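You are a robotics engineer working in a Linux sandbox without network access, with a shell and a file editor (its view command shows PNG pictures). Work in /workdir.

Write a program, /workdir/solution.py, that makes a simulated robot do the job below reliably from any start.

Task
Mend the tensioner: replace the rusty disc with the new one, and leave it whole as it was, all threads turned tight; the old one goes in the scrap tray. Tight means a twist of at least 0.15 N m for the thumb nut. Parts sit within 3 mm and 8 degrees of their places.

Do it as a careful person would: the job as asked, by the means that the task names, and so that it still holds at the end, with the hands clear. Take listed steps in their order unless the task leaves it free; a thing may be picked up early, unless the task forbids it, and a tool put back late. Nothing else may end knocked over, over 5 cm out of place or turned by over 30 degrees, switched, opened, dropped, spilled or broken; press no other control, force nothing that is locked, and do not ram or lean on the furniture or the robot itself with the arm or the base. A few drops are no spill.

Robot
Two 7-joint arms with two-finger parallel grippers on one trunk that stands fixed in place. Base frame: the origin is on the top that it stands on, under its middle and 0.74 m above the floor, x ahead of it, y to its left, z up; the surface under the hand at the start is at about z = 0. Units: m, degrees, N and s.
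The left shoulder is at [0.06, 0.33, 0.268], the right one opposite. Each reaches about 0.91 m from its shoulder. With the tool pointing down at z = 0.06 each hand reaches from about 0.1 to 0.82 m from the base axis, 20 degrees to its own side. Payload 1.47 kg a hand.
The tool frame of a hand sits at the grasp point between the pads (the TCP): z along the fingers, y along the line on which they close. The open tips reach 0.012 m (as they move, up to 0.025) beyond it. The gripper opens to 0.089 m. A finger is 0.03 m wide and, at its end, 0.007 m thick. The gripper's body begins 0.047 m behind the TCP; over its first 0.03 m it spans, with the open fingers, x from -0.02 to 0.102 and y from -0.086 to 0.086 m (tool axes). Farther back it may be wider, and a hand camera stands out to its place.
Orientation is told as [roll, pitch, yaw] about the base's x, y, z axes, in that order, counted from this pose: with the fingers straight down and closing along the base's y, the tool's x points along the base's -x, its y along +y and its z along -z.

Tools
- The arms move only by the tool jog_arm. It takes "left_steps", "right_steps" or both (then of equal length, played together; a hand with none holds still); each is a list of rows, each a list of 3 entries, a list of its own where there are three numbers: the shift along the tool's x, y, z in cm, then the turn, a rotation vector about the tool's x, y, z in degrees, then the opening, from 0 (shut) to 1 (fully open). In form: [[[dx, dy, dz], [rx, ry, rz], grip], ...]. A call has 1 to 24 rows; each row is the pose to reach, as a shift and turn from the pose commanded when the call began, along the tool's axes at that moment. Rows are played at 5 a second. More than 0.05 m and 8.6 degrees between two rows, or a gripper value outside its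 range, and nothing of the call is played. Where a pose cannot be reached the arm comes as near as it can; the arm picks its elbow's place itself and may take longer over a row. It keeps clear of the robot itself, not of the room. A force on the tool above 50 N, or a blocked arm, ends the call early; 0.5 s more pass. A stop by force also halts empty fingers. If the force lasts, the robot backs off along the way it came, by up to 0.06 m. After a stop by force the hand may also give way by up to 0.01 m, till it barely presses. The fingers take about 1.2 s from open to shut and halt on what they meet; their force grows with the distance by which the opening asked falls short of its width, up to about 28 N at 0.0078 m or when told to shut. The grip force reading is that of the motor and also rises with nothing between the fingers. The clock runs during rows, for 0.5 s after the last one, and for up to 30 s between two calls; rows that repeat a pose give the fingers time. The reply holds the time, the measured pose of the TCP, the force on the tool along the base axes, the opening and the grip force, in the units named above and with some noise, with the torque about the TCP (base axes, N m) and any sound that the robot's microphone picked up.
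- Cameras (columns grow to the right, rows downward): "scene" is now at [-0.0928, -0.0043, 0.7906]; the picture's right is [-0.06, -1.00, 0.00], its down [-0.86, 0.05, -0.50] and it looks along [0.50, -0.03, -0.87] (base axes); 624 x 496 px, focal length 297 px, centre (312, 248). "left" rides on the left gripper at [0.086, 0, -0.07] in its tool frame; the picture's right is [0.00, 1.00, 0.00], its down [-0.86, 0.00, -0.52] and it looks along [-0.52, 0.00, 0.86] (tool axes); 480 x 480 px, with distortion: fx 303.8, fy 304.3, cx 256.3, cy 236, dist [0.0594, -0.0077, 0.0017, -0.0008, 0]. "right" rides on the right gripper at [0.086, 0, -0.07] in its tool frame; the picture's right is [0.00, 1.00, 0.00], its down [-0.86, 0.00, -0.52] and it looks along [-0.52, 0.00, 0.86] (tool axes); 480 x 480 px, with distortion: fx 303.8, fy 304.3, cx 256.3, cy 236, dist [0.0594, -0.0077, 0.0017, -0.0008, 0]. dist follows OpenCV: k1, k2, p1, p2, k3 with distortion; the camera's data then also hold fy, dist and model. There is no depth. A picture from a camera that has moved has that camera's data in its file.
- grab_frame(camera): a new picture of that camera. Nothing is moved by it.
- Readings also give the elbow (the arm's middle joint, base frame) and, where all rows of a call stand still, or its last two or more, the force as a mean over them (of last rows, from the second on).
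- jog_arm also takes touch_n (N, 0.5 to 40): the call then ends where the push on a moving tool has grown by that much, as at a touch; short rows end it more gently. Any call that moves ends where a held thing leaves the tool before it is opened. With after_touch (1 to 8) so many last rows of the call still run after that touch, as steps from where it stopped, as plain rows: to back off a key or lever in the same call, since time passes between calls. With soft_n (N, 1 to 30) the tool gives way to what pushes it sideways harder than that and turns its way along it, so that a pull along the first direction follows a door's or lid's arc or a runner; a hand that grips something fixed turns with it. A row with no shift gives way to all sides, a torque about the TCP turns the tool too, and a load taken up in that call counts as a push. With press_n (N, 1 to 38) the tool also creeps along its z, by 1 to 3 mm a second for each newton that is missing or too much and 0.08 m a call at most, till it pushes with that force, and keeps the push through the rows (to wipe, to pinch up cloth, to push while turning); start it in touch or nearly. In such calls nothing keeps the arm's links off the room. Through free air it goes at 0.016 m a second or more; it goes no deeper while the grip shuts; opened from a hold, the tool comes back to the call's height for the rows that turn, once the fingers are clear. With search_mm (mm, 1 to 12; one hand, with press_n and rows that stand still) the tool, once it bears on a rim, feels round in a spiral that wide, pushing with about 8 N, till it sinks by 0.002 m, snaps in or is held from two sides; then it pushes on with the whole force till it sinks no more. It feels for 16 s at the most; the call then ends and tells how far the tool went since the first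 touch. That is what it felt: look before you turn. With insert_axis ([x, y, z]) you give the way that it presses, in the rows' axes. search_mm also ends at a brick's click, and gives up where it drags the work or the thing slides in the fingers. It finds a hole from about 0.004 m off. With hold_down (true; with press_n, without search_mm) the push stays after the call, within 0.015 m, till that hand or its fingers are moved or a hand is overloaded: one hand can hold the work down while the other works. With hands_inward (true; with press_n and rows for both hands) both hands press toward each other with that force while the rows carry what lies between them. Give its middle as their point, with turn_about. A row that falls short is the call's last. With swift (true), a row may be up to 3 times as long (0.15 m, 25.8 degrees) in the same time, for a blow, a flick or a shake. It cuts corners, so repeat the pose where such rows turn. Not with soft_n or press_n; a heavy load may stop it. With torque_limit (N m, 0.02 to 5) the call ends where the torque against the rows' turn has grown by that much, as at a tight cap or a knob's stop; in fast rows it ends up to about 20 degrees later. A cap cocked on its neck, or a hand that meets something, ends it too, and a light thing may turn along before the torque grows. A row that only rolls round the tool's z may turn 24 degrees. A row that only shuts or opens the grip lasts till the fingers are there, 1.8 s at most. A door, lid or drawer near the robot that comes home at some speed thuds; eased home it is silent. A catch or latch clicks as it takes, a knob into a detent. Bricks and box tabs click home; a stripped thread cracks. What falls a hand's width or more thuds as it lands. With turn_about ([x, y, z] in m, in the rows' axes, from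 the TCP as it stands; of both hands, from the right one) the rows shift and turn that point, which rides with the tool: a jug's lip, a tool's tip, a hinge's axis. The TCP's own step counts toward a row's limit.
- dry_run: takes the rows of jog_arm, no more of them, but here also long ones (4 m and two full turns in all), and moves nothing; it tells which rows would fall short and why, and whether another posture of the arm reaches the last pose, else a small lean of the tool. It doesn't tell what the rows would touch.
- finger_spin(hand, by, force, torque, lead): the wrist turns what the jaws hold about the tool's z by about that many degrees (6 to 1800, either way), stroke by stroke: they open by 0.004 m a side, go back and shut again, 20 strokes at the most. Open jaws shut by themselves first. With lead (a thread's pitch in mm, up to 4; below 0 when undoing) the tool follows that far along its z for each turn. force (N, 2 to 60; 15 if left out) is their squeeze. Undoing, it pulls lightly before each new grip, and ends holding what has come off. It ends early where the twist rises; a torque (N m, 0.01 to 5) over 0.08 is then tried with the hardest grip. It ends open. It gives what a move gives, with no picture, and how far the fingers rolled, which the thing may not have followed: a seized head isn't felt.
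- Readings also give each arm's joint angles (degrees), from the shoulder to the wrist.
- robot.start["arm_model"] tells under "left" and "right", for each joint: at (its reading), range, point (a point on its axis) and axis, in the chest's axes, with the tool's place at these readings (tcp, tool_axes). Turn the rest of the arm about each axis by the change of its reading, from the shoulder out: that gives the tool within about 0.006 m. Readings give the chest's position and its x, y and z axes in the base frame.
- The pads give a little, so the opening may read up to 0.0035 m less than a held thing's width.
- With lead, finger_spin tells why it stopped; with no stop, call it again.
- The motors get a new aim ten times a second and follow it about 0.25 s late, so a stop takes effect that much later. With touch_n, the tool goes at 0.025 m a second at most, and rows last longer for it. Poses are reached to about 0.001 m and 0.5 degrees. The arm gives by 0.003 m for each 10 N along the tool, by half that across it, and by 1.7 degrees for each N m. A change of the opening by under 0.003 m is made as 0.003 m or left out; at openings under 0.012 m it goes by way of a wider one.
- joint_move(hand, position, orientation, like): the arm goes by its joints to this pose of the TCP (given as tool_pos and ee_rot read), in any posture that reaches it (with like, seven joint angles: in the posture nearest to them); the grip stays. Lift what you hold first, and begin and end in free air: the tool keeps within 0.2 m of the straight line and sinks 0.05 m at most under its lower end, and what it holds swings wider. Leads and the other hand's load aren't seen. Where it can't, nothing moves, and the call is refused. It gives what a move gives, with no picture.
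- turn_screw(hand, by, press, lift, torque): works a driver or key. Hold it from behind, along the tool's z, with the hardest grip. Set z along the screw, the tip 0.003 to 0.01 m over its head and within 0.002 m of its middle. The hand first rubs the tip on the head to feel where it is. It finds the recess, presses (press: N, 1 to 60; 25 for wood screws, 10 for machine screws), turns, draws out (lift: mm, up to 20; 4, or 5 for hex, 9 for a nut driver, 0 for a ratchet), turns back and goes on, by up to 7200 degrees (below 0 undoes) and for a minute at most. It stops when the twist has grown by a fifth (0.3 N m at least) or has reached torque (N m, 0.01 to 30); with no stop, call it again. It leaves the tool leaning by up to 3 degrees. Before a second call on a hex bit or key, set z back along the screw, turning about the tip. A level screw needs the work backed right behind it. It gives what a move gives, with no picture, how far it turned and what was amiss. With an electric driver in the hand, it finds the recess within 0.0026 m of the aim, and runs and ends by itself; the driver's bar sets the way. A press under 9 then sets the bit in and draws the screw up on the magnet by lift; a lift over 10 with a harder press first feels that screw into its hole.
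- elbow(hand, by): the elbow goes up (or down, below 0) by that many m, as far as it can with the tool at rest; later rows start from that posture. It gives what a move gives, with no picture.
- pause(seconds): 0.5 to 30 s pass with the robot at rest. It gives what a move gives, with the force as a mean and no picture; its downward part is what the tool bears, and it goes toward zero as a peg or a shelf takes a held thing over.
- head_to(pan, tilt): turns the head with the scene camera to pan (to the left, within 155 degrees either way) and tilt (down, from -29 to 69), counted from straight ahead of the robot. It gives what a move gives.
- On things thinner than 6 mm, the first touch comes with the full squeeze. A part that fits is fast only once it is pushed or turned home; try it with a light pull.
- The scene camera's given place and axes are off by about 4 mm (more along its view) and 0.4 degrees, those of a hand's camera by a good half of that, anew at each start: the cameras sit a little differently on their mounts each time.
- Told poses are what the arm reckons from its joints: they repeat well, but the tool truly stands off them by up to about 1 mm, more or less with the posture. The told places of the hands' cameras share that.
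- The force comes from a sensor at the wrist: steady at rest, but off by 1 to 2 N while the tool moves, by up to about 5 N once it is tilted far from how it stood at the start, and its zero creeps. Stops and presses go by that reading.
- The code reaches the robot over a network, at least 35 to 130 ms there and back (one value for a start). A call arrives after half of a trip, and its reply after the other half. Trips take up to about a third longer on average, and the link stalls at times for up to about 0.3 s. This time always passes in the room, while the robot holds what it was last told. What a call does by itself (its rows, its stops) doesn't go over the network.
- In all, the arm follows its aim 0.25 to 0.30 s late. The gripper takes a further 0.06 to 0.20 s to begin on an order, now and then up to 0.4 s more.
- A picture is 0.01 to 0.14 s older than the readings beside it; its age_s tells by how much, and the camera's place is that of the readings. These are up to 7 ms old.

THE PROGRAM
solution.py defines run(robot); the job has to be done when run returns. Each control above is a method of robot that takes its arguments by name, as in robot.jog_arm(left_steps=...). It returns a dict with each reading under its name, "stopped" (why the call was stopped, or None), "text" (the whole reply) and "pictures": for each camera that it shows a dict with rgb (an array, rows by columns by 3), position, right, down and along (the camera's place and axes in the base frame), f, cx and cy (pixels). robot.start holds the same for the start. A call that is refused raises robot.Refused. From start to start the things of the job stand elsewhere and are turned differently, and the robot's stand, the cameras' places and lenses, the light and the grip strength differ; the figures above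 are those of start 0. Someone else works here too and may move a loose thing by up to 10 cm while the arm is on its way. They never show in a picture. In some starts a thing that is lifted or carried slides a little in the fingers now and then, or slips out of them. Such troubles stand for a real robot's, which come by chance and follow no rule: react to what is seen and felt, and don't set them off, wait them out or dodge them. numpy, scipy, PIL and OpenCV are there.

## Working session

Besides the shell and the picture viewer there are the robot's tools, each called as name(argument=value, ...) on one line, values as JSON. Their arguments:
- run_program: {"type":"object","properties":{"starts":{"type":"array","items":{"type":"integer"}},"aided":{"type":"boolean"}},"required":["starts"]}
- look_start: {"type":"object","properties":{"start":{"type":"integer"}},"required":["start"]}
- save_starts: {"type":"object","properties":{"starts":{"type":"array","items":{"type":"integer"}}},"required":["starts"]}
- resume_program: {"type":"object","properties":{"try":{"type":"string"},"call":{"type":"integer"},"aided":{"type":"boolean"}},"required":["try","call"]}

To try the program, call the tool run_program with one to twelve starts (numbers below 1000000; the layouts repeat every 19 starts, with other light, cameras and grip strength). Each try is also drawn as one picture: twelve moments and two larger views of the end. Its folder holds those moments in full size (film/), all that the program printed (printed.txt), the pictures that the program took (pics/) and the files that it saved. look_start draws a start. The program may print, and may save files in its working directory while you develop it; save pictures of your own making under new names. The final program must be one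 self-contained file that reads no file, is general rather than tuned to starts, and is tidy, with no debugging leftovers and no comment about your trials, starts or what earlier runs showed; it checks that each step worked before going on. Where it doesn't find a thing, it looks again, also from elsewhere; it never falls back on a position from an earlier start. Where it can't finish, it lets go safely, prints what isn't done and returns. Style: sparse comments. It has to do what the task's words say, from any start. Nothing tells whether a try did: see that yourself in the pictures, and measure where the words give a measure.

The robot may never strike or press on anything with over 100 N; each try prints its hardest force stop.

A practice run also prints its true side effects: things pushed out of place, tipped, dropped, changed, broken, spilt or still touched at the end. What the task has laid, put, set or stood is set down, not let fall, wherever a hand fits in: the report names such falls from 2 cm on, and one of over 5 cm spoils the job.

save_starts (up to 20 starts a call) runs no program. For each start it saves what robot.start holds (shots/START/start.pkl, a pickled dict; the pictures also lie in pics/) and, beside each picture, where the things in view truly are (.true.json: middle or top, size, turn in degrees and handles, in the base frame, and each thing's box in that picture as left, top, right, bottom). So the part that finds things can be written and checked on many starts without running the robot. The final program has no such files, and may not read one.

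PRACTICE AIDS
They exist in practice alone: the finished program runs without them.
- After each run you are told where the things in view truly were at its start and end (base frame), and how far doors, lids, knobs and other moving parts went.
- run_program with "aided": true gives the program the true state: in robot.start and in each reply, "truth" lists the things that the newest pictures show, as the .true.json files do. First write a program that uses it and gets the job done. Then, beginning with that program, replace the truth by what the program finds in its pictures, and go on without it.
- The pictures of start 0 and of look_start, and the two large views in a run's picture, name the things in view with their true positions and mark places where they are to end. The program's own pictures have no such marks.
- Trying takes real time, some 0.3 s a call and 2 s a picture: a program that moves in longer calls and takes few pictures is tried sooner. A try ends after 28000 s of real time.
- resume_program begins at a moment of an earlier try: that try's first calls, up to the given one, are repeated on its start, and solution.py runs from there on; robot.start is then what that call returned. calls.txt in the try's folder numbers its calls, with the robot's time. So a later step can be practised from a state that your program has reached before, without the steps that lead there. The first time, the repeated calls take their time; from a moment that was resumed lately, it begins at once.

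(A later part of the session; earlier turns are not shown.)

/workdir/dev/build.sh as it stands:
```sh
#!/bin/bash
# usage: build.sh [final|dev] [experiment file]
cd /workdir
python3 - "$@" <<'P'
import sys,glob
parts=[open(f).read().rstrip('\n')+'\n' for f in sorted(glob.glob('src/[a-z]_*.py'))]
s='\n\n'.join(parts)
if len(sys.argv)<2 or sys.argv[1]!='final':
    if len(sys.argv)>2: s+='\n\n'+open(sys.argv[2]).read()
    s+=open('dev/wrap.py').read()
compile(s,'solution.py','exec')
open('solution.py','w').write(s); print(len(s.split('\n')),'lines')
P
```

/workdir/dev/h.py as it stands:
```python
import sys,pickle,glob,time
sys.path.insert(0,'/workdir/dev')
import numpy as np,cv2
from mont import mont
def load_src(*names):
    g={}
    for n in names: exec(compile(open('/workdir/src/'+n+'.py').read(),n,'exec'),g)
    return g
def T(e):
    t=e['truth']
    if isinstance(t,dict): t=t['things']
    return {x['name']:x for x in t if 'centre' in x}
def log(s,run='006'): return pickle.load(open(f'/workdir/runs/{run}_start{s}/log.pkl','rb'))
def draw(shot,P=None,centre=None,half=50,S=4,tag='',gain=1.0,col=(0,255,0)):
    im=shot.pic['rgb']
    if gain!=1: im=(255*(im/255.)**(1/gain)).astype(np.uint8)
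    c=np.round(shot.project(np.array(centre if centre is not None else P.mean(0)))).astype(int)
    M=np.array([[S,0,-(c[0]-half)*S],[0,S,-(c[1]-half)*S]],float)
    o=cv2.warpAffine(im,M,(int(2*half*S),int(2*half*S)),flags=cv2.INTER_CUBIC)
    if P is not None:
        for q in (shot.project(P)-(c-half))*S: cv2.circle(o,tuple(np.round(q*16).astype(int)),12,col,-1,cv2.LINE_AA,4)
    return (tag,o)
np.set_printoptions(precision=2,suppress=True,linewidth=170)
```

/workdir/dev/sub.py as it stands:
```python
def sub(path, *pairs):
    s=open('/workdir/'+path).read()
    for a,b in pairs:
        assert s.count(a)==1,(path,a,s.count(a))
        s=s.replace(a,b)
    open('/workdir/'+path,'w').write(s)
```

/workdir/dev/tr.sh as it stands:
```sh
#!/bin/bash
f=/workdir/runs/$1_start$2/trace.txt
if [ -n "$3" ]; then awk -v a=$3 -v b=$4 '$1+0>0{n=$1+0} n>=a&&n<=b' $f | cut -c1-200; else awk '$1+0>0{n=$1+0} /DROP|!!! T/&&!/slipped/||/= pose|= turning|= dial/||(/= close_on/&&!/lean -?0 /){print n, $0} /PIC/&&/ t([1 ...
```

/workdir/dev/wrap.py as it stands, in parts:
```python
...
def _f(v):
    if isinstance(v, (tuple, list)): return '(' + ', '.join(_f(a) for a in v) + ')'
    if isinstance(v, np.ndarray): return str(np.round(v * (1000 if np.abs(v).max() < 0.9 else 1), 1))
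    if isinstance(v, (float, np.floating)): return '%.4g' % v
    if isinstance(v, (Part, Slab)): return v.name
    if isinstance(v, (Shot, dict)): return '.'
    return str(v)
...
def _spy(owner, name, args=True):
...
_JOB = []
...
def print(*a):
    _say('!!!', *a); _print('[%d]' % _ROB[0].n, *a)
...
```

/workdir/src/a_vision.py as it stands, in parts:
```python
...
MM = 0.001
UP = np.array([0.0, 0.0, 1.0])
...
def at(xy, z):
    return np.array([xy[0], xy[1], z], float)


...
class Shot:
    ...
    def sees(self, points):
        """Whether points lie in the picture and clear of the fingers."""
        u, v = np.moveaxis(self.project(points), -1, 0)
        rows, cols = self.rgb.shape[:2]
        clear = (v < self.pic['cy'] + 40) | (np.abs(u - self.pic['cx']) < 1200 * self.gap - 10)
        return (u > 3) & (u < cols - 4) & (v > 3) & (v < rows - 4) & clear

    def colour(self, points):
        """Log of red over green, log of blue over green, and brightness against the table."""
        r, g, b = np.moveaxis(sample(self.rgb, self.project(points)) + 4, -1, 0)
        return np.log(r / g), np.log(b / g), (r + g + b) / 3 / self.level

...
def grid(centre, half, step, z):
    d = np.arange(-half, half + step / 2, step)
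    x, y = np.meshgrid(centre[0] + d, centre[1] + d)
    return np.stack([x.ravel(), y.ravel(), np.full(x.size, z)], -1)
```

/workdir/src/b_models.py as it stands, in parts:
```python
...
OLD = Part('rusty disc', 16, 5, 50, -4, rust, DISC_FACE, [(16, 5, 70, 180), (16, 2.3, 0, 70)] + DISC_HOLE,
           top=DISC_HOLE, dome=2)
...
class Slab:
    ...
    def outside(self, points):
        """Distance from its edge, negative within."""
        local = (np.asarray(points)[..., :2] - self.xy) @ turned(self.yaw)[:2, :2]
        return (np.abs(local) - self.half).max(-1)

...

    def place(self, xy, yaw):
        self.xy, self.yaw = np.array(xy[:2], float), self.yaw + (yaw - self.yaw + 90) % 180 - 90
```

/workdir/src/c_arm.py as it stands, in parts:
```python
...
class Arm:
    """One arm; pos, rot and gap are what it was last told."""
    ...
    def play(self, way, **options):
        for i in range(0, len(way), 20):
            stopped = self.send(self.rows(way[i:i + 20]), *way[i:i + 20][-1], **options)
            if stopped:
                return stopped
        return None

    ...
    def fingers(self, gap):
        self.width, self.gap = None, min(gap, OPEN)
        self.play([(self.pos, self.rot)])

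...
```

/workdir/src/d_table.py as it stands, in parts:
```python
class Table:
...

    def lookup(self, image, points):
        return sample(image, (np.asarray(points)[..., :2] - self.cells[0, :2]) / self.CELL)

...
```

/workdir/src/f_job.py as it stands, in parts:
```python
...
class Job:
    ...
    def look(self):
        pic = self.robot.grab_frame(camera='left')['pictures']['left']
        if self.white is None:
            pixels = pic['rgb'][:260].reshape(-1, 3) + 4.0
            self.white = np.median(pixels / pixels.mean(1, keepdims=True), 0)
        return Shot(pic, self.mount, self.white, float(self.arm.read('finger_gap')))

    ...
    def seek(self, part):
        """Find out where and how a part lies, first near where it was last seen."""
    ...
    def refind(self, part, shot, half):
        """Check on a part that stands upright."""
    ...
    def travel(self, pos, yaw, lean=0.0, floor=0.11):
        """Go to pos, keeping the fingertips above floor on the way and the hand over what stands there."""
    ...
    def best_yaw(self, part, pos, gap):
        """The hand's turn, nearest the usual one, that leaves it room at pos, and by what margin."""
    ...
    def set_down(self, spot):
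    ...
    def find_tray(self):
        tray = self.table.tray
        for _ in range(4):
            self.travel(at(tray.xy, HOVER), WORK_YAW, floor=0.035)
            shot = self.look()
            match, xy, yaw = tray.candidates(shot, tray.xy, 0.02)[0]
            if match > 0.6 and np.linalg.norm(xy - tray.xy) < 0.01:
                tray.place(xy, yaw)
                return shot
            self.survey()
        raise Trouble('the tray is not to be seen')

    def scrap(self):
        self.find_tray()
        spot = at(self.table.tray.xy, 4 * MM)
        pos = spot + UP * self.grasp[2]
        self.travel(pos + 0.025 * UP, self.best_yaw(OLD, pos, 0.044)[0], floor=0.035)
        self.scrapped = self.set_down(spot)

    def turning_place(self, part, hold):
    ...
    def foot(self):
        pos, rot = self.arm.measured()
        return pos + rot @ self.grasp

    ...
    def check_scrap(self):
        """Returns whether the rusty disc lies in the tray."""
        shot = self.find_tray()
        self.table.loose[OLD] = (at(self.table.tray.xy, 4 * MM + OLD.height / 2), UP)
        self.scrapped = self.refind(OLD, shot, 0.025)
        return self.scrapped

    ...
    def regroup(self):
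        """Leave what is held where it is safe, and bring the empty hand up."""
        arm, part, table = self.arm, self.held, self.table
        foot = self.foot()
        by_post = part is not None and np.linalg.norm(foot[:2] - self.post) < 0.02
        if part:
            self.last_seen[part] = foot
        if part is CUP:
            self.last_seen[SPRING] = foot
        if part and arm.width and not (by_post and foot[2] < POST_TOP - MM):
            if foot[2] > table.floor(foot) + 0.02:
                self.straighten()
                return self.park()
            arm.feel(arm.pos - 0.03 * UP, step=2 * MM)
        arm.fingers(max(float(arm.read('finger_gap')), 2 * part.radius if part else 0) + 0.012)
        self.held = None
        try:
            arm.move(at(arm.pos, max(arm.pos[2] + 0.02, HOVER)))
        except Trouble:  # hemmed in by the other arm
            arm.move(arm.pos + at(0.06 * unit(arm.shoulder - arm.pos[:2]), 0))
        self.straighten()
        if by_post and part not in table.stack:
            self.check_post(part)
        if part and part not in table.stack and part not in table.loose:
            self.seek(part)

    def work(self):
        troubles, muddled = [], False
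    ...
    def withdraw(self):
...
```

```bash
cd /workdir && bash dev/tr.sh 031 18 229 290 | cut -c1-170 | grep -v "= locate\|dry" | head -70
```

```text
229 478.9 feel<close_on<rehandle [297.4 -55.2  28.1] [-0.2, 0.0, 80.1] F [-0.4, 0.3, 0.7] T 0.0 g 0.0436 q3 -18 q7 -49  e[-0.3  0.1 -0.4]
230 480.3 fingers<grip<close_on [297.2 -55.6  28.7] [-0.1, 0.0, 80.1] F [-0.6, 0.1, 3.0] T 0.02 g 0.0312 q3 -18 q7 -49  e[-0.5 -0.3  0.2]
231 481.8 lift<rehandle<pick_up [297.2 -55.1  48. ] [-0.2, 0.0, 80.1] F [-0.5, 0.5, 0.4] T -0.01 g 0.0312 q3 -19 q7 -47  e[-0.5  0.2 -0.5]
232 482.8 travel<straighten<rehandle [297.6 -54.9  70.1] [-0.2, 0.0, 80.1] F [-0.4, 0.0, 0.6] T -0.01 g 0.0312 q3 -19 q7 -46  e[-0.1  0.4  0.1]
      = turning_place (rusty disc) ([402. 136.   0.], [402.  136.   25.5], 240.4)
234 487.7 travel<lean_over<rehandle [383.6 102.9  64.8] [0.2, 0.0, -147.4] F [-0.5, 0.4, 0.3] T -0.01 g 0.0312 q3 -41 q7 63  e[-0.3  0.2 -0.7]
235 489.5 travel<lean_over<rehandle [402.  136.7  65. ] [0.2, 0.1, -119.4] F [-0.1, 0.6, 0.5] T -0.01 g 0.0312 q3 -45 q7 86  e[-0.   0.7 -0.5]
236 491.6 feel<lower<rehandle [401.6 136.5  32.5] [0.2, 0.1, -119.5] F [-0.2, 0.4, 0.6] T -0.02 g 0.0312 q3 -45 q7 76  e[-0.4  0.5 -0. ]
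237 494.0 feel<lower<rehandle [401.4 135.8  25. ] [0.2, 0.0, -119.5] F [0.2, 0.5, 1.1] T -0.01 g 0.0312 q3 -43 q7 74 stopped in row 9: touch; =line
238 495.0 fingers<release<rehandle [401.4 135.8  25. ] [0.2, 0.0, -119.5] F [-0.1, 0.6, 0.5] T 0.0 g 0.0436 q3 -43 q7 74  e[-0.6 -0.2  0. ]
239 496.3 rehandle<pick_up<<lambda> [401.2 135.9  64.9] [0.3, 0.0, -119.5] F [-0.3, 0.3, 0.6] T -0.01 g 0.0436 q3 -51 q7 85  e[-0.8 -0.1 -0.1]
240 497.3 travel<straighten<rehandle [402.  136.2  70.2] [0.2, 0.0, -119.4] F [0.2, 0.3, 0.7] T -0.01 g 0.0436 q3 -51 q7 87  e[-0.   0.2  0.2]
241 502.0 travel<stand_high<<lambda> [370.3  77.  188.9] [-0.1, 0.1, 116.9] F [-0.2, 0.5, 0.4] T -0.01 g 0.0436 q3 -58 q7 -6  e[0.2 0.7 0. ]
242 506.5 travel<stand_high<<lambda> [339.5  19.5 300.2] [0.0, -0.1, 0.1] F [-0.1, 0.6, 0.6] T -0.01 g 0.0436 q3 -63 q7 -103  e[-0.5 -0.5  0.2]
243 509.0 swing<stand_high<<lambda> [340.   20.2 299.3] [0.1, 0.2, -0.1] F [-0.6, 0.5, 1.0] T 0.0 g 0.0436 q3 0 q7 -132 
244 510.4 fingers<seek<pick_up [339.9  20.1 299.7] [0.1, 0.1, -0.1] F [0.0, 0.4, 0.6] T 0.01 g 0.0888 q3 0 q7 -132  e[-0.1  0.1 -0.3]
246 513.6 travel<examine<seek [382.2 134.8  60.5] [0.1, -0.2, 5.5] F [-0.2, 0.5, 1.1] T 0.0 g 0.0888 q3 -8 q7 -143  e[0.1 0.7 0.5]
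247 PIC examine<seek rusty disc [402 136   3] y-161 t0; scrap tray [301 -35   9] y-90 t0
249 517.8 travel<examine<seek [404.1 116.5  59.7] [0.0, -0.1, 95.4] F [-0.6, 0.4, 0.8] T -0.01 g 0.0888 q3 -9 q7 -54  e[ 0.2  0.4 -0.3]
250 PIC examine<seek 
252 521.9 travel<examine<seek [422.  138.2  59.8] [0.2, -0.1, -174.6] F [-0.4, 0.3, 0.5] T 0.0 g 0.0888 q3 -15 q7 30  e[ 0.1  0.3 -0.2]
253 PIC examine<seek 
255 526.1 travel<examine<seek [400.4 155.8  59.7] [0.1, 0.0, -84.7] F [-0.3, 0.3, 0.5] T 0.0 g 0.0888 q3 -19 q7 121  e[ 0.3 -0.1 -0.3]
256 PIC examine<seek 
      = pose (rusty disc) (0.9178, [401.8 136.6   2.6], [0. 0. 1.])
258 538.6 fingers<approach<pick_up [400.4 155.8  59.7] [0.1, 0.0, -84.7] F [-0.3, 0.4, 0.3] T 0.0 g 0.0464 q3 -19 q7 121  e[ 0.3 -0.1 -0.3]
259 543.3 travel<approach<pick_up [401.2 143.3 134.9] [0.0, -0.2, 149.9] F [0.1, 0.6, 0.7] T -0.01 g 0.0464 q3 -35 q7 4  e[ 0.  -0.2 -0.1]
260 546.5 travel<approach<pick_up [401.7 136.2  58. ] [0.0, -0.2, 80.1] F [0.0, 0.6, 0.8] T 0.0 g 0.0464 q3 -43 q7 -75  e[-0.1 -0.4  0. ]
261 PIC approach<pick_up 
262 547.8 pick_up<<lambda><experiment [401.7 136.2  58.1] [-0.1, -0.2, 80.1] F [-0.2, 0.6, 0.8] T -0.01 g 0.0464 q3 -43 q7 -75  e[-0.3 -0.3  0.1]
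      = close_on rusty disc [402.  136.5  24.8] yaw 80 lean 0 w 32
263 550.1 feel<close_on<take [402.6 136.4  26.1] [0.0, -0.2, 80.1] F [0.0, 0.4, 0.8] T 0.0 g 0.0464 q3 -38 q7 -82  e[ 0.6 -0.1 -0.1]
264 551.3 feel<close_on<take [402.1 136.4  23.7] [-0.1, -0.2, 80.1] F [0.0, 0.5, 0.6] T 0.0 g 0.0464 q3 -38 q7 -83  e[ 0.1 -0.1 -0.1]
265 552.8 fingers<grip<close_on [402.1 136.4  24.9] [0.0, -0.1, 80.1] F [-0.9, 0.6, 3.8] T -0.01 g 0.032 q3 -38 q7 -83  e[ 0.1 -0.1  1.1]
266 PIC pick_up<<lambda> 
      = in_hand () ([-0.1 -0.1 24.8], 0.7895)
267 554.5 lift<pick_up<<lambda> [401.4 136.5  43.7] [0.0, -0.2, 80.1] F [-0.1, 0.5, 0.8] T -0.01 g 0.032 q3 -41 q7 -78  e[-0.6 -0.  -0.1]
268 559.1 travel<find_tray<nfind [297.4 -34.8 135.1] [0.1, -0.2, 20.0] F [0.1, 0.5, 0.5] T -0.01 g 0.032 q3 -28 q7 -103  e[-0.6 -0.8  0.1]
269 560.0 travel<find_tray<nfind [297.4 -34.5 134.8] [0.1, -0.2, 20.0] F [0.3, 0.4, 0.4] T -0.01 g 0.032 q3 -28 q7 -103  e[-0.6 -0.5 -0.2]
270 PIC find_tray<nfind rusty disc [297 -35 113] y139 t0
272 565.2 travel<scrap<<lambda> [301.1 -33.8  60.1] [0.1, -0.1, 128.9] F [-0.2, 0.8, 0.7] T -0.01 g 0.032 q3 -40 q7 -6  e[0.2 0.2 0.1]
273 567.6 travel<scrap<<lambda> [301.4 -34.   53.9] [0.1, 0.1, 170.0] F [-0.3, 0.8, 0.4] T -0.01 g 0.032 q3 -47 q7 30  e[-0.6 -0.   0.1]
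274 569.0 feel<lower<set_down [302.1 -33.9  35.6] [0.1, 0.1, 170.0] F [0.0, 0.8, 0.6] T -0.01 g 0.032 q3 -43 q7 27  e[ 0.   0.2 -0.2]
275 571.5 feel<lower<set_down [302.7 -34.9  28.7] [0.1, 0.1, 170.0] F [-0.5, 0.7, 1.3] T -0.01 g 0.032 q3 -42 q7 26 stopped in row 9: touch; =line
276 572.7 fingers<release<set_down [301.6 -34.   28.8] [0.1, 0.1, 170.0] F [0.1, 0.4, 0.9] T -0.01 g 0.044 q3 -42 q7 26  e[-0.5  0.1  0.1]
277 574.0 set_down<scrap<<lambda> [301.3 -34.2  63.9] [0.2, 0.1, 170.0] F [0.1, 0.3, 0.8] T -0.01 g 0.044 q3 -47 q7 32  e[-0.8 -0.1 -0.1]
278 PIC set_down<scrap rusty disc [302 -34   7] y-71 t0
279 578.9 travel<stand_high<withdraw [329.4   4.7 237.8] [0.0, -0.1, 47.8] F [-0.3, 0.8, 0.8] T -0.01 g 0.044 q3 -57 q7 -68  e[ 0.  -0.1  0.4]
280 581.3 travel<stand_high<withdraw [339.9  19.7 300.1] [-0.1, -0.2, 0.2] F [0.0, 0.1, 0.9] T -0.01 g 0.044 q3 -59 q7 -110  e[-0.1 -0.3  0.1]
281 583.6 swing<stand_high<withdraw [339.6  20.1 300.2] [-0.1, -0.2, 0.0] F [-0.2, 0.4, 0.8] T -0.01 g 0.044 q3 0 q7 -132 
mount [ 0.4054966  -1.11001583  2.44674569  0.96016026 -2.25237178 -1.30375876] wall 0.5240000000000005
```

View /workdir/runs/031_start18/film.png

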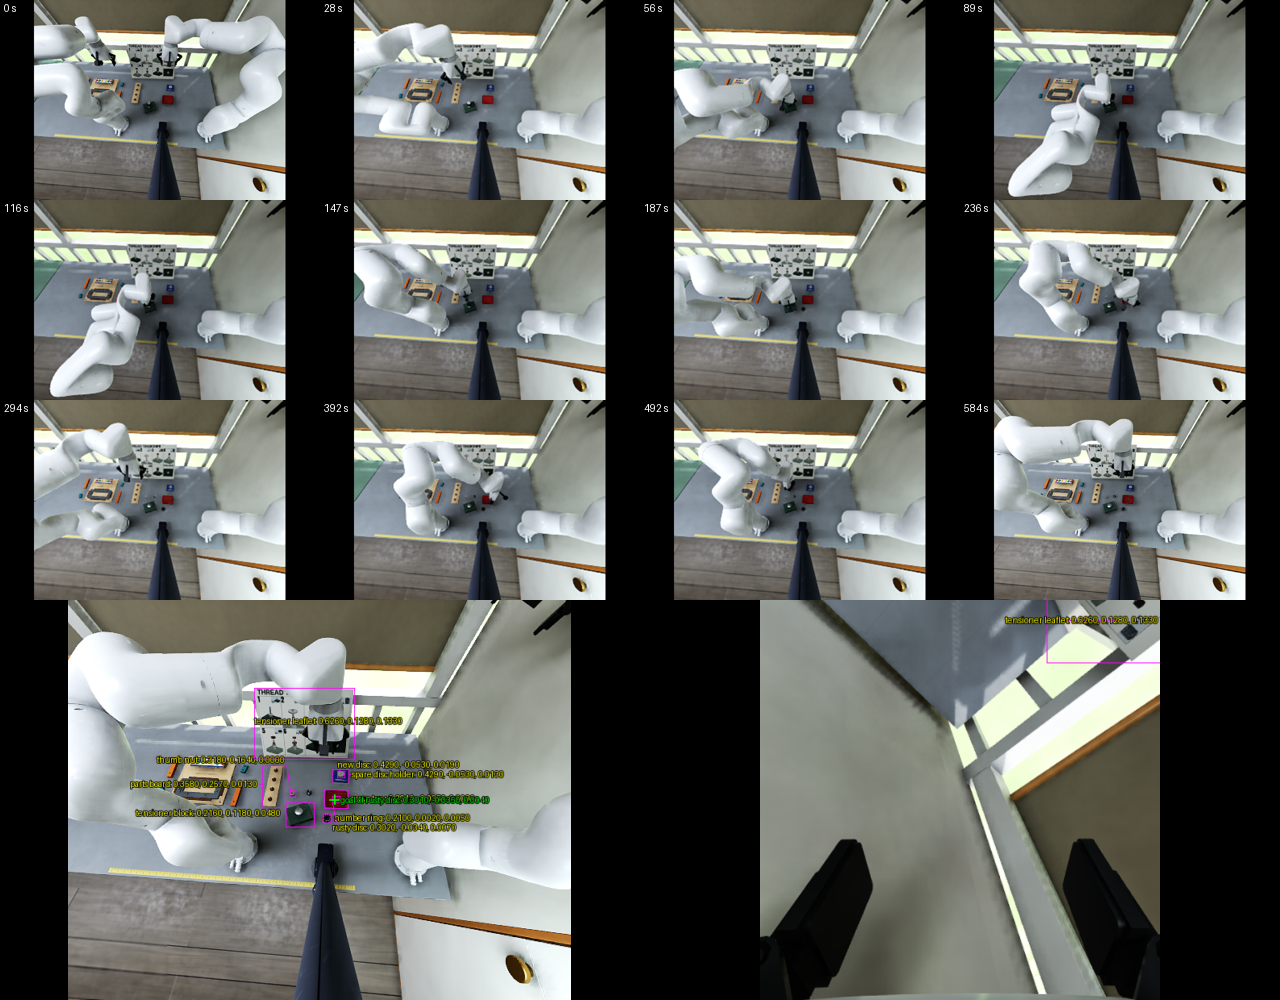

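```bash
cd /workdir && python3 - <<'P'
import sys; sys.path.insert(0,'/workdir/dev')
from sub import sub
sub('src/b_models.py',
("""    def place(self, xy, yaw):""",
"""    def agreement(self, shot):
        \"\"\"The share of the ground round it that has its colour just where it should.\"\"\"
        points = grid(self.xy, 0.075, 3 * MM, self.height * 0.8)
        points = points[shot.sees(points)]
        return (self.paint(*shot.colour(points)) == (self.outside(points) < 0)).mean()

    def place(self, xy, yaw):"""))
sub('src/f_job.py',
("""        self.find_tray()
        spot = at(self.table.tray.xy, 4 * MM)
        pos = spot + UP * self.grasp[2]
        self.travel(pos + 0.025 * UP, self.best_yaw(OLD, pos, 0.044)[0], floor=0.035)
        self.scrapped = self.set_down(spot)
""",
"""        tray = self.table.tray
        for doubtful in (True, False):
            spot = at(tray.xy, 4 * MM)
            pos = spot + UP * self.grasp[2]
            self.travel(pos + 0.025 * UP, self.best_yaw(OLD, pos, 0.044)[0], floor=0.03)
            if not doubtful or tray.agreement(self.look()) > 0.88:
                break
            self.find_tray()
        self.scrapped = self.set_down(spot)
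"""),
("""            if match > 0.6 and np.linalg.norm(xy - tray.xy) < 0.01:""",
"""            if match > 0.6 and np.linalg.norm(xy - tray.xy) < 0.018:"""),
("""        self.table.loose[OLD] = (at(self.table.tray.xy, 4 * MM + OLD.height / 2), UP)
        self.scrapped = self.refind(OLD, shot, 0.025)
""",
"""        self.table.loose[OLD] = (at(self.last_seen[OLD], 4 * MM + OLD.height / 2), UP)
        self.scrapped = self.refind(OLD, shot, 0.025) and self.table.in_tray(OLD)
"""),
("""        if part and part not in table.stack and part not in table.loose:
            self.seek(part)
""",
"""        if part and part not in table.stack and part not in table.loose:
            self.seek(part)
            self.scrapped |= part is OLD and foot[2] < 0.045 and table.in_tray(OLD)
"""))
sub('src/d_table.py',
("""    def lookup(self, image, points):""",
"""    def in_tray(self, part):
        middle = self.loose[part][0]
        return bool(self.tray.outside(middle) < -0.012 and middle[2] < 0.012)

    def lookup(self, image, points):"""))
P
cat >> dev/wrap.py <<'P'
_spy(Slab, 'agreement')
P
cat > dev/x_old.py <<'P'
def experiment(robot):
    rng = np.random.default_rng(int(abs(robot.start['left_tool_pos'][0]) * 1e4))
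    follow, done = Arm.follow, []
    def nfollow(arm, way):
        job = _JOB[0]
        if job.held is OLD and not done and len(way) > 4:
            done.append(1)
            k = int(rng.uniform(0.15, 1.0) * len(way))
            follow(arm, way[:k + 1])
            print('DROP', k, len(way), _f(job.foot()), _f(job.table.tray.xy))
            w, g = arm.width, arm.gap
            arm.fingers(w + 0.006); arm.fingers(g); arm.width = w
            arm.play([(arm.pos, arm.rot)])
        return follow(arm, way)
    Arm.follow = nfollow
    job = Job(robot)
    step = job.step
    job.step = lambda: job.scrapped and job.check_scrap() or step()
    job.work(); job.withdraw()
P
bash dev/build.sh dev dev/x_old.py
```

```text
1594 lines
```

run_program(starts=[15,17,3,18,0,9,5,12], aided=true)

```text
start 15: the program ran to its end; ended at 271 s after 158 calls; force stops 0; side effects: none; picture: runs/032_start15/film.png
truly, at the start (base frame, m): tensioner block middle [0.313, 0.125, 0.048], turned -112.0 degrees; new disc middle [0.415, -0.009, 0.019], turned -61.0 degrees; spring cup middle [0.313, 0.125, 0.059], turned -112.0 degrees; number ring middle [0.313, 0.125, 0.082], turned -112.0 degrees; thumb nut middle [0.313, 0.125, 0.093], turned -112.0 degrees; rusty disc middle [0.313, 0.125, 0.053], turned -112.0 degrees; scrap tray top [0.298, -0.033, 0.004], turned -90.0 degrees; short frame clamp middle [0.438, 0.412, 0.007], turned -102.0 degrees; patchwork strip middle [0.453, 0.587, 0.027], turned -90.0 degrees; long frame clamp middle [0.298, 0.412, 0.007], turned -2.0 degrees; spare disc holder middle [0.415, -0.009, 0.013], turned -61.0 degrees; border frame middle [0.313, 0.587, 0.018], turned -90.0 degrees; scrap tray middle [0.298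, -0.033, 0.009], turned -90.0 degrees; parts board middle [0.358, 0.257, 0.013], turned 0.0 degrees; tensioner leaflet middle [0.599, 0.143, 0.133], turned -88.0 degrees
truly, at the end (base frame, m): tensioner block middle [0.313, 0.125, 0.048], turned -112.0 degrees; new disc middle [0.415, -0.009, 0.019], turned -61.0 degrees; spring cup middle [0.434, 0.155, 0.005], turned -112.0 degrees; tension spring middle [0.434, 0.155, 0.013], turned -112.0 degrees; number ring middle [0.208, 0.061, 0.005], turned -112.0 degrees; thumb nut middle [0.422, 0.096, 0.006], turned -92.0 degrees; rusty disc middle [0.302, -0.033, 0.007], turned 22.0 degrees; scrap tray top [0.298, -0.033, 0.004], turned -90.0 degrees; scrap tray middle [0.298, -0.033, 0.009], turned -90.0 degrees; spare disc holder middle [0.415, -0.009, 0.013], turned -61.0 degrees; tensioner leaflet middle [0.599, 0.143, 0.133], turned -88.0 degrees; parts board middle [0.358, 0.257, 0.013], turned 0.0 degrees
[118] DROP 4 17 [310.5  72.9  97.2] [302. -32.]
[121] T: Trouble the part slipped from the fingers
END 270.7 False tight False scrapped True

start 17: the program ran to its end; ended at 360 s after 202 calls; force stops 0; side effects: none; picture: runs/032_start17/film.png
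truly, at the start (base frame, m): tensioner block middle [0.352, 0.06, 0.048], turned -47.0 degrees; new disc middle [0.382, -0.112, 0.019], turned -65.0 degrees; spring cup middle [0.352, 0.06, 0.059], turned -47.0 degrees; tension spring middle [0.352, 0.06, 0.068], turned -47.0 degrees; number ring middle [0.352, 0.06, 0.082], turned -47.0 degrees; thumb nut middle [0.352, 0.06, 0.093], turned -47.0 degrees; rusty disc middle [0.352, 0.06, 0.053], turned -47.0 degrees; scrap tray top [0.248, -0.083, 0.004], turned -90.0 degrees; tensioner leaflet middle [0.555, 0.16, 0.133], turned -91.0 degrees; short frame clamp middle [0.388, 0.362, 0.007], turned -102.0 degrees; parts board middle [0.308, 0.207, 0.013], turned 0.0 degrees; spare disc holder middle [0.382, -0.112, 0.013], turned -65.0 degrees; long frame clamp middle [0.248, 0.362, 0.007], turned -2.0 degrees; scrap tray middle [0.248, -0.083, 0.009], turned -90.0 degrees; patchwork strip middle [0.403, 0.537, 0.027], turned -90.0 degrees; border frame middle [0.263, 0.537, 0.018], turned -90.0 degrees
truly, at the end (base frame, m): tensioner block middle [0.352, 0.06, 0.048], turned -47.0 degrees; new disc middle [0.382, -0.112, 0.019], turned -65.0 degrees; spring cup middle [0.336, -0.04, 0.005], turned -47.0 degrees; tension spring middle [0.336, -0.04, 0.013], turned -47.0 degrees; number ring middle [0.246, 0.098, 0.005], turned -47.0 degrees; thumb nut middle [0.264, 0.02, 0.006], turned -47.0 degrees; rusty disc middle [0.25, -0.083, 0.007], turned -110.0 degrees; scrap tray top [0.248, -0.083, 0.004], turned -90.0 degrees; scrap tray middle [0.248, -0.083, 0.009], turned -90.0 degrees; spare disc holder middle [0.382, -0.112, 0.013], turned -65.0 degrees; tensioner leaflet middle [0.555, 0.16, 0.133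], turned -91.0 degrees; parts board middle [0.308, 0.207, 0.013], turned 0.0 degrees
[118] DROP 7 18 [314.5   7.8  49.1] [250. -82.]
[121] T: Trouble the part slipped from the fingers
END 359.6 False tight False scrapped True

start 3: the program ran to its end; ended at 361 s after 204 calls; force stops 0; side effects: none; picture: runs/032_start3/film.png
truly, at the start (base frame, m): tensioner block middle [0.328, 0.053, 0.048], turned -122.0 degrees; new disc middle [0.368, -0.12, 0.019], turned -80.0 degrees; spring cup middle [0.328, 0.053, 0.059], turned -122.0 degrees; number ring middle [0.328, 0.053, 0.082], turned -122.0 degrees; thumb nut middle [0.328, 0.053, 0.093], turned -122.0 degrees; rusty disc middle [0.328, 0.053, 0.053], turned -122.0 degrees; scrap tray top [0.248, -0.083, 0.004], turned -90.0 degrees; parts board middle [0.308, 0.207, 0.013], turned 0.0 degrees; tensioner leaflet middle [0.566, -0.018, 0.133], turned -87.0 degrees; spare disc holder middle [0.368, -0.12, 0.013], turned -80.0 degrees; short frame clamp middle [0.388, 0.362, 0.007], turned -102.0 degrees; scrap tray middle [0.248, -0.083, 0.009], turned -90.0 degrees; long frame clamp middle [0.248, 0.362, 0.007], turned -2.0 degrees; patchwork strip middle [0.403, 0.537, 0.027], turned -90.0 degrees
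truly, at the end (base frame, m): tensioner block middle [0.328, 0.053, 0.048], turned -122.0 degrees; new disc middle [0.368, -0.12, 0.019], turned -80.0 degrees; spring cup middle [0.218, 0.042, 0.005], turned -122.0 degrees; tension spring middle [0.218, 0.042, 0.013], turned -122.0 degrees; number ring middle [0.403, -0.018, 0.005], turned -121.0 degrees; thumb nut middle [0.248, 0.094, 0.006], turned -92.0 degrees; rusty disc middle [0.248, -0.085, 0.007], turned -28.0 degrees; scrap tray top [0.248, -0.083, 0.004], turned -90.0 degrees; tensioner leaflet middle [0.566, -0.018, 0.133], turned -87.0 degrees; scrap tray middle [0.248, -0.083, 0.009], turned -90.0 degrees; spare disc holder middle [0.368, -0.12, 0.013], turned -80.0 degrees; parts board middle [0.308, 0.207, 0.013], turned 0.0 degrees
[118] DROP 6 17 [296.8  -1.2  66.5] [248. -86.]
[121] T: Trouble the part slipped from the fingers
END 360.5 False tight False scrapped True

start 18: the program ran to its end; ended at 284 s after 160 calls; force stops 0; side effects: none; picture: runs/032_start18/film.png
truly, at the start (base frame, m): tensioner block middle [0.215, 0.118, 0.048], turned -68.0 degrees; new disc middle [0.429, -0.053, 0.019], turned -92.0 degrees; number ring middle [0.215, 0.118, 0.082], turned -67.0 degrees; thumb nut middle [0.215, 0.118, 0.093], turned -68.0 degrees; scrap tray top [0.298, -0.033, 0.004], turned -90.0 degrees; short frame clamp middle [0.438, 0.412, 0.007], turned -102.0 degrees; spare disc holder middle [0.429, -0.053, 0.013], turned -92.0 degrees; patchwork strip middle [0.453, 0.587, 0.027], turned -90.0 degrees; tensioner leaflet middle [0.626, 0.128, 0.133], turned -88.0 degrees; long frame clamp middle [0.298, 0.412, 0.007], turned -2.0 degrees; scrap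 tray middle [0.298, -0.033, 0.009], turned -90.0 degrees; border frame middle [0.313, 0.587, 0.018], turned -90.0 degrees; parts board middle [0.358, 0.257, 0.013], turned 0.0 degrees; long frame clamp middle [0.428, 0.762, 0.007], turned 4.0 degrees
truly, at the end (base frame, m): tensioner block middle [0.215, 0.118, 0.048], turned -67.0 degrees; new disc middle [0.429, -0.053, 0.019], turned -92.0 degrees; spring cup middle [0.207, 0.005, 0.005], turned -67.0 degrees; tension spring middle [0.207, 0.005, 0.013], turned -67.0 degrees; number ring middle [0.325, 0.078, 0.005], turned -67.0 degrees; thumb nut middle [0.318, 0.164, 0.006], turned -47.0 degrees; rusty disc middle [0.297, -0.034, 0.007], turned -172.0 degrees; scrap tray top [0.298, -0.033, 0.004], turned -90.0 degrees; scrap tray middle [0.298, -0.033, 0.009], turned -90.0 degrees; spare disc holder middle [0.429, -0.053, 0.013], turned -92.0 degrees; tensioner leaflet middle [0.626, 0.128, 0.133], turned -88.0 degrees; parts board middle [0.358, 0.257, 0.013], turned 0.0 degrees
[120] DROP 6 17 [247.4  59.6  69. ] [298. -34.]
[123] T: Trouble the part slipped from the fingers
END 283.9 False tight False scrapped True

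start 0: the program ran to its end; ended at 241 s after 140 calls; force stops 0; side effects: none; picture: runs/032_start0/film.png
truly, at the start (base frame, m): tensioner block middle [0.32, 0.036, 0.048], turned -100.0 degrees; new disc middle [0.422, -0.098, 0.019], turned -79.0 degrees; spring cup middle [0.32, 0.036, 0.059], turned -100.0 degrees; tension spring middle [0.32, 0.036, 0.068], turned -100.0 degrees; number ring middle [0.32, 0.036, 0.082], turned -100.0 degrees; thumb nut middle [0.32, 0.036, 0.093], turned -100.0 degrees; rusty disc middle [0.32, 0.036, 0.053], turned -100.0 degrees; scrap tray top [0.298, -0.133, 0.004], turned -90.0 degrees; parts board middle [0.358, 0.157, 0.013], turned 0.0 degrees; short frame clamp middle [0.438, 0.312, 0.007], turned -102.0 degrees; long frame clamp middle [0.298, 0.312, 0.007], turned -2.0 degrees; tensioner leaflet middle [0.586, -0.079, 0.133], turned -90.0 degrees; spare disc holder middle [0.422, -0.098, 0.013], turned -79.0 degrees; scrap tray middle [0.298, -0.133, 0.009], turned -90.0 degrees; patchwork strip middle [0.453, 0.487, 0.027], turned -90.0 degrees; border frame middle [0.313, 0.487, 0.018], turned -90.0 degrees
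truly, at the end (base frame, m): tensioner block middle [0.32, 0.036, 0.048], turned -100.0 degrees; new disc middle [0.422, -0.098, 0.019], turned -79.0 degrees; spring cup middle [0.419, -0.008, 0.005], turned -100.0 degrees; tension spring middle [0.419, -0.008, 0.013], turned -100.0 degrees; number ring middle [0.222, -0.008, 0.005], turned -100.0 degrees; thumb nut middle [0.234, 0.052, 0.006], turned -92.0 degrees; rusty disc middle [0.298, -0.117, 0.007], turned -109.0 degrees; scrap tray top [0.298, -0.133, 0.004], turned -90.0 degrees; parts board middle [0.358, 0.157, 0.013], turned 0.0 degrees; spare disc holder middle [0.422, -0.098, 0.013], turned -79.0 degrees; scrap tray middle [0.298, -0.133, 0.009], turned -90.0 degrees; tensioner leaflet middle [0.586, -0.079, 0.133], turned -90.0 degrees; long frame clamp middle [0.298, 0.312, 0.007], turned -2.0 degrees; short frame clamp middle [0.438, 0.312, 0.007], turned -102.0 degrees
[118] DROP 15 18 [ 298.1 -119.    28.7] [ 296. -132.]
[121] T: Trouble the part slipped from the fingers
END 240.8 False tight False scrapped True

start 9: the program ran to its end; ended at 240 s after 134 calls; force stops 0; side effects: none; picture: runs/032_start9/film.png
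truly, at the start (base frame, m): tensioner block middle [0.335, 0.034, 0.048], turned -127.0 degrees; new disc middle [0.419, -0.115, 0.019], turned -113.0 degrees; spring cup middle [0.335, 0.034, 0.059], turned -127.0 degrees; number ring middle [0.335, 0.034, 0.082], turned -127.0 degrees; thumb nut middle [0.335, 0.034, 0.093], turned -127.0 degrees; rusty disc middle [0.335, 0.034, 0.053], turned -127.0 degrees; scrap tray top [0.298, -0.133, 0.004], turned -90.0 degrees; parts board middle [0.358, 0.157, 0.013], turned 0.0 degrees; short frame clamp middle [0.438, 0.312, 0.007], turned -102.0 degrees; scrap tray middle [0.298, -0.133, 0.009], turned -90.0 degrees; tensioner leaflet middle [0.592, 0.0, 0.133], turned -91.0 degrees; spare disc holder middle [0.419, -0.115, 0.013], turned -113.0 degrees; long frame clamp middle [0.298, 0.312, 0.007], turned -2.0 degrees; patchwork strip middle [0.453, 0.487, 0.027], turned -90.0 degrees; border frame middle [0.313, 0.487, 0.018], turned -90.0 degrees
truly, at the end (base frame, m): tensioner block middle [0.335, 0.034, 0.048], turned -127.0 degrees; new disc middle [0.419, -0.115, 0.019], turned -113.0 degrees; spring cup middle [0.255, -0.035, 0.005], turned -127.0 degrees; tension spring middle [0.255, -0.034, 0.013], turned -127.0 degrees; number ring middle [0.43, -0.019, 0.005], turned -127.0 degrees; thumb nut middle [0.246, 0.07, 0.006], turned -3.0 degrees; rusty disc middle [0.3, -0.132, 0.007], turned -136.0 degrees; scrap tray top [0.298, -0.133, 0.004], turned -90.0 degrees; parts board middle [0.358, 0.157, 0.013], turned 0.0 degrees; tensioner leaflet middle [0.592, 0.0, 0.133], turned -91.0 degrees; spare disc holder middle [0.419, -0.115, 0.013], turned -113.0 degrees; scrap tray middle [0.298,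 -0.133, 0.009], turned -90.0 degrees; long frame clamp middle [0.298, 0.312, 0.007], turned -2.0 degrees; short frame clamp middle [0.438, 0.312, 0.007], turned -102.0 degrees
[112] DROP 17 18 [ 299.7 -131.9   29.2] [ 300. -132.]
[115] T: Trouble the part slipped from the fingers
END 240.3 False tight False scrapped True

start 5: the program ran to its end; ended at 795 s after 438 calls; force stops 0; side effects: none; picture: runs/032_start5/film.png
truly, at the start (base frame, m): tensioner block middle [0.313, 0.057, 0.048], turned -93.0 degrees; new disc middle [0.358, -0.127, 0.019], turned -84.0 degrees; spring cup middle [0.313, 0.057, 0.059], turned -93.0 degrees; number ring middle [0.313, 0.057, 0.082], turned -93.0 degrees; thumb nut middle [0.313, 0.057, 0.093], turned -93.0 degrees; rusty disc middle [0.313, 0.057, 0.053], turned -93.0 degrees; scrap tray top [0.248, -0.083, 0.004], turned -90.0 degrees; tensioner leaflet middle [0.55, 0.059, 0.133], turned -91.0 degrees; spare disc holder middle [0.358, -0.127, 0.013], turned -84.0 degrees; parts board middle [0.308, 0.207, 0.013], turned 0.0 degrees; scrap tray middle [0.248, -0.083, 0.009], turned -90.0 degrees; short frame clamp middle [0.388, 0.362, 0.007], turned -102.0 degrees; long frame clamp middle [0.248, 0.362, 0.007], turned -2.0 degrees; patchwork strip middle [0.403, 0.537, 0.027], turned -90.0 degrees
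truly, at the end (base frame, m): tensioner block middle [0.314, 0.057, 0.048], turned -92.0 degrees; new disc middle [0.358, -0.127, 0.019], turned -84.0 degrees; spring cup middle [0.204, 0.014, 0.005], turned -92.0 degrees; tension spring middle [0.204, 0.014, 0.013], turned -92.0 degrees; number ring middle [0.399, -0.024, 0.005], turned -93.0 degrees; thumb nut middle [0.226, 0.068, 0.006], turned -64.0 degrees; rusty disc middle [0.28, -0.009, 0.003], turned -95.0 degrees; scrap tray top [0.248, -0.083, 0.004], turned -90.0 degrees; tensioner leaflet middle [0.55, 0.059, 0.133], turned -91.0 degrees; scrap tray middle [0.248, -0.083, 0.009], turned -90.0 degrees; spare disc holder middle [0.358, -0.127, 0.013], turned -84.0 degrees; parts board middle [0.308, 0.207, 0.013], turned 0.0 degrees
[102] T: Trouble the part slipped from the fingers
[127] DROP 8 17 [283.2  -7.2  41.6] [248. -84.]
[130] T: Trouble the part slipped from the fingers
[155] T: Trouble the rusty disc sits badly in the fingers
[181] T: Trouble the rusty disc sits badly in the fingers
[207] T: Trouble the rusty disc sits badly in the fingers
[233] T: Trouble the rusty disc sits badly in the fingers
[261] T: Trouble the rusty disc sits badly in the fingers
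[287] T: Trouble the rusty disc sits badly in the fingers
[313] T: Trouble the rusty disc sits badly in the fingers
[339] T: Trouble the rusty disc sits badly in the fingers
[367] T: Trouble the rusty disc sits badly in the fingers
[393] T: Trouble the rusty disc sits badly in the fingers
[419] T: Trouble the rusty disc sits badly in the fingers
END 794.7 False tight False scrapped False

start 12: the program ran to its end; ended at 250 s after 140 calls; force stops 0; side effects: none; picture: runs/032_start12/film.png
truly, at the start (base frame, m): tensioner block middle [0.302, 0.101, 0.048], turned -95.0 degrees; new disc middle [0.303, -0.096, 0.019], turned -115.0 degrees; spring cup middle [0.302, 0.101, 0.059], turned -95.0 degrees; number ring middle [0.302, 0.101, 0.082], turned -95.0 degrees; thumb nut middle [0.302, 0.101, 0.093], turned -95.0 degrees; rusty disc middle [0.302, 0.101, 0.053], turned -95.0 degrees; scrap tray top [0.198, -0.033, 0.004], turned -90.0 degrees; short frame clamp middle [0.338, 0.412, 0.007], turned -102.0 degrees; tensioner leaflet middle [0.493, 0.022, 0.133], turned -89.0 degrees; parts board middle [0.258, 0.257, 0.013], turned 0.0 degrees; long frame clamp middle [0.198, 0.412, 0.007], turned -2.0 degrees; patchwork strip middle [0.353, 0.587, 0.027], turned -90.0 degrees; spare disc holder middle [0.303, -0.096, 0.013], turned -115.0 degrees; scrap tray middle [0.198, -0.033, 0.009], turned -90.0 degrees; border frame middle [0.213, 0.587, 0.018], turned -90.0 degrees
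truly, at the end (base frame, m): tensioner block middle [0.302, 0.101, 0.048], turned -95.0 degrees; new disc middle [0.303, -0.096, 0.019], turned -115.0 degrees; spring cup middle [0.171, 0.068, 0.005], turned -95.0 degrees; tension spring middle [0.171, 0.068, 0.013], turned -95.0 degrees; number ring middle [0.313, -0.006, 0.005], turned -95.0 degrees; thumb nut middle [0.212, 0.082, 0.006], turned -92.0 degrees; rusty disc middle [0.205, -0.02, 0.007], turned -101.0 degrees; scrap tray top [0.198, -0.033, 0.004], turned -90.0 degrees; tensioner leaflet middle [0.493, 0.022, 0.133], turned -89.0 degrees; spare disc holder middle [0.303, -0.096, 0.013], turned -115.0 degrees; scrap tray middle [0.198, -0.033, 0.009], turned -90.0 degrees; parts board middle [0.258, 0.257, 0.013], turned 0.0 degrees
[118] DROP 14 17 [205.6 -23.5  29.3] [198. -34.]
[121] T: Trouble the part slipped from the fingers
END 250.2 False tight False scrapped True
```

```bash
cd /workdir && bash dev/tr.sh 032 5 146 157 | cut -c1-170 | grep -v "dry"; grep -h "= agreement" runs/032_start*/trace.txt | tr -d '\n'; echo; cat dev/pic.py | head -30
```

```text
147 254.2 fingers<approach<pick_up [290.4  12.1  60.1] [0.0, 0.0, -111.4] F [-0.6, 0.1, 0.3] T 0.0 g 0.046 q3 14 q7 123  e[-0.2  0.5  0.1]
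148 258.9 nfollow<travel<approach [285.   -3.2 134.8] [0.0, -0.1, 124.9] F [-0.6, 0.1, 0.0] T 0.0 g 0.046 q3 10 q7 0  e[-0.3  0.3 -0.2]
149 261.7 nfollow<travel<approach [282.5 -10.4  57.9] [0.0, -0.1, 70.2] F [-0.3, 0.1, -0.1] T 0.0 g 0.046 q3 9 q7 -51  e[-0.4 -0.2 -0.1]
150 PIC approach<pick_up 
      = locate (rusty disc) ([ 2.829e+02 -1.090e+01  2.000e-01], 0.8006)
151 262.9 nfollow<pick_up<<lambda> [282.5 -10.3  58. ] [-0.1, -0.1, 70.3] F [-0.5, 0.1, -0.1] T 0.0 g 0.046 q3 9 q7 -51  e[-0.4  0.6  0. ]
      = close_on rusty disc [282.9 -10.9  24.8] yaw 70 lean 0 w 32
152 265.1 feel<close_on<take [282.9 -10.4  27.4] [0.0, -0.1, 70.3] F [-0.3, 0.4, 0.2] T 0.0 g 0.046 q3 4 q7 -51  e[0.  0.5 0.2]
153 266.3 feel<close_on<take [282.6 -10.5  24.7] [0.0, -0.1, 70.3] F [-0.5, 0.4, 0.0] T 0.0 g 0.046 q3 4 q7 -51  e[-0.3  0.4 -0.1]
154 267.8 fingers<grip<close_on [282.6 -11.   25.1] [-0.1, -0.1, 70.1] F [-1.4, -1.0, 0.6] T 0.02 g 0.0308 q3 4 q7 -51  e[-0.3 -0.1  0.3]
155 PIC pick_up<<lambda> 
      = locate (rusty disc) ([ 2.811e+02 -8.400e+00  2.000e-01], -0.2291)
      = in_hand () ([-1.9  2.4 24.9], -0.2291)
!!! T: Trouble the rusty disc sits badly in the fingers
156 268.9 feel<regroup<experiment [282.6 -11.   25.1] [-0.1, -0.1, 70.1] F [-0.9, -0.4, 0.5] T 0.01 g 0.0308 q3 4 q7 -51 stopped in row 2: touch; =line
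157 270.2 fingers<regroup<experiment [282.6 -11.   25. ] [0.0, -0.1, 70.1] F [-0.7, 0.3, 0.1] T 0.0 g 0.0444 q3 4 q7 -51  e[-0.3 -0.1 -0.1]
      = agreement (scrap tray) 0.8864      = agreement (scrap tray) 0.8956      = agreement (scrap tray) 0.9063      = agreement (scrap tray) 0.9053
from h import *
# usage: pic.py RUN START n1 n2 ... [crop half]
g=load_src('a_vision','b_models'); globals().update(g)
def shots_of(run,s):
    L=log(s,run); files=sorted(glob.glob(f'/workdir/runs/{run}_start{s}/pics/*_left.png'))
    files=files[len(files)-len(L):]; out={}
    import json
    for e,f in zip(L,files):
        out[e['n']]=(e,f)
    def get(n):
        e,f=out[n]; p=json.load(open(f[:-4]+'.json')); p['rgb']=cv2.imread(f)[:,:,::-1].copy()
        return Shot(p,e['mount'],e['white'] if e['white'] is not None else 1.0,e['read']['left_finger_gap']),e
    return get,sorted(out)
if __name__=='__main__':
    get,ns=shots_of(sys.argv[1],sys.argv[2])
    items=[]
    for n in sys.argv[3:]:
        n=min(ns,key=lambda k:abs(k-int(n))); sh,e=get(n); items.append((str(n),sh.pic['rgb']))
    mont(items,'/workdir/v/a.png',cols=min(4,len(items)),scale=0.8,rot=False)
```

```bash
cd /workdir/dev && python3 pic.py 032 5 150 155; grep -c "agreement" ../runs/032_start*/trace.txt; grep -h -A3 "= agreement" ../runs/032_start*/trace.txt | cut -c1-100
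```

```text
../runs/032_start0/trace.txt:0
../runs/032_start12/trace.txt:0
../runs/032_start15/trace.txt:1
../runs/032_start17/trace.txt:1
../runs/032_start18/trace.txt:1
../runs/032_start3/trace.txt:1
../runs/032_start5/trace.txt:0
../runs/032_start9/trace.txt:0
      = agreement (scrap tray) 0.8864
151 261.3 feel<lower<set_down [300.1 -32.4  35.5] [-0.1, -0.1, 10.1] F [-0.5, -0.2, -0.2] T -0.01 g 
152 263.6 feel<lower<set_down [300.6 -32.9  28.8] [-0.1, 0.0, 10.1] F [-0.2, -0.1, 0.2] T -0.01 g 0.
153 264.8 fingers<release<set_down [300.6 -32.9  28.8] [-0.1, -0.1, 10.1] F [-0.4, -0.4, -0.1] T 0.0
--
      = agreement (scrap tray) 0.8956
195 349.9 feel<lower<set_down [250.3 -82.1  35.4] [0.1, 0.1, 10.1] F [0.0, 0.0, 0.0] T 0.0 g 0.032 q
196 352.2 feel<lower<set_down [250.6 -82.4  28.9] [0.1, 0.1, 10.1] F [0.1, -0.1, 0.5] T 0.0 g 0.032 
197 353.4 fingers<release<set_down [250.6 -82.4  28.9] [0.1, 0.1, 10.1] F [0.1, 0.0, 0.3] T 0.0 g 0.
--
      = agreement (scrap tray) 0.9063
153 274.3 feel<lower<set_down [297.6 -33.3  36. ] [0.1, 0.0, 10.0] F [-0.2, 1.0, 0.1] T 0.0 g 0.032 
154 276.7 feel<lower<set_down [297.8 -34.   28.8] [0.1, 0.0, 10.0] F [-0.1, 0.8, 0.7] T 0.0 g 0.032 
155 277.8 fingers<release<set_down [297.8 -34.1  28.8] [0.1, 0.0, 10.0] F [-0.1, 0.6, 0.5] T 0.0 g 0
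--
      = agreement (scrap tray) 0.9053
197 351.0 feel<lower<set_down [247.9 -84.5  34.8] [-0.2, -0.1, 9.8] F [-0.3, 0.1, -0.6] T 0.0 g 0.03
198 353.2 feel<lower<set_down [247.6 -84.7  28.8] [-0.2, -0.1, 9.8] F [-0.1, 0.0, -0.3] T 0.0 g 0.03
199 354.4 fingers<release<set_down [247.6 -84.6  28.8] [-0.2, -0.1, 9.8] F [-0.3, 0.0, -0.9] T 0.0 g
```

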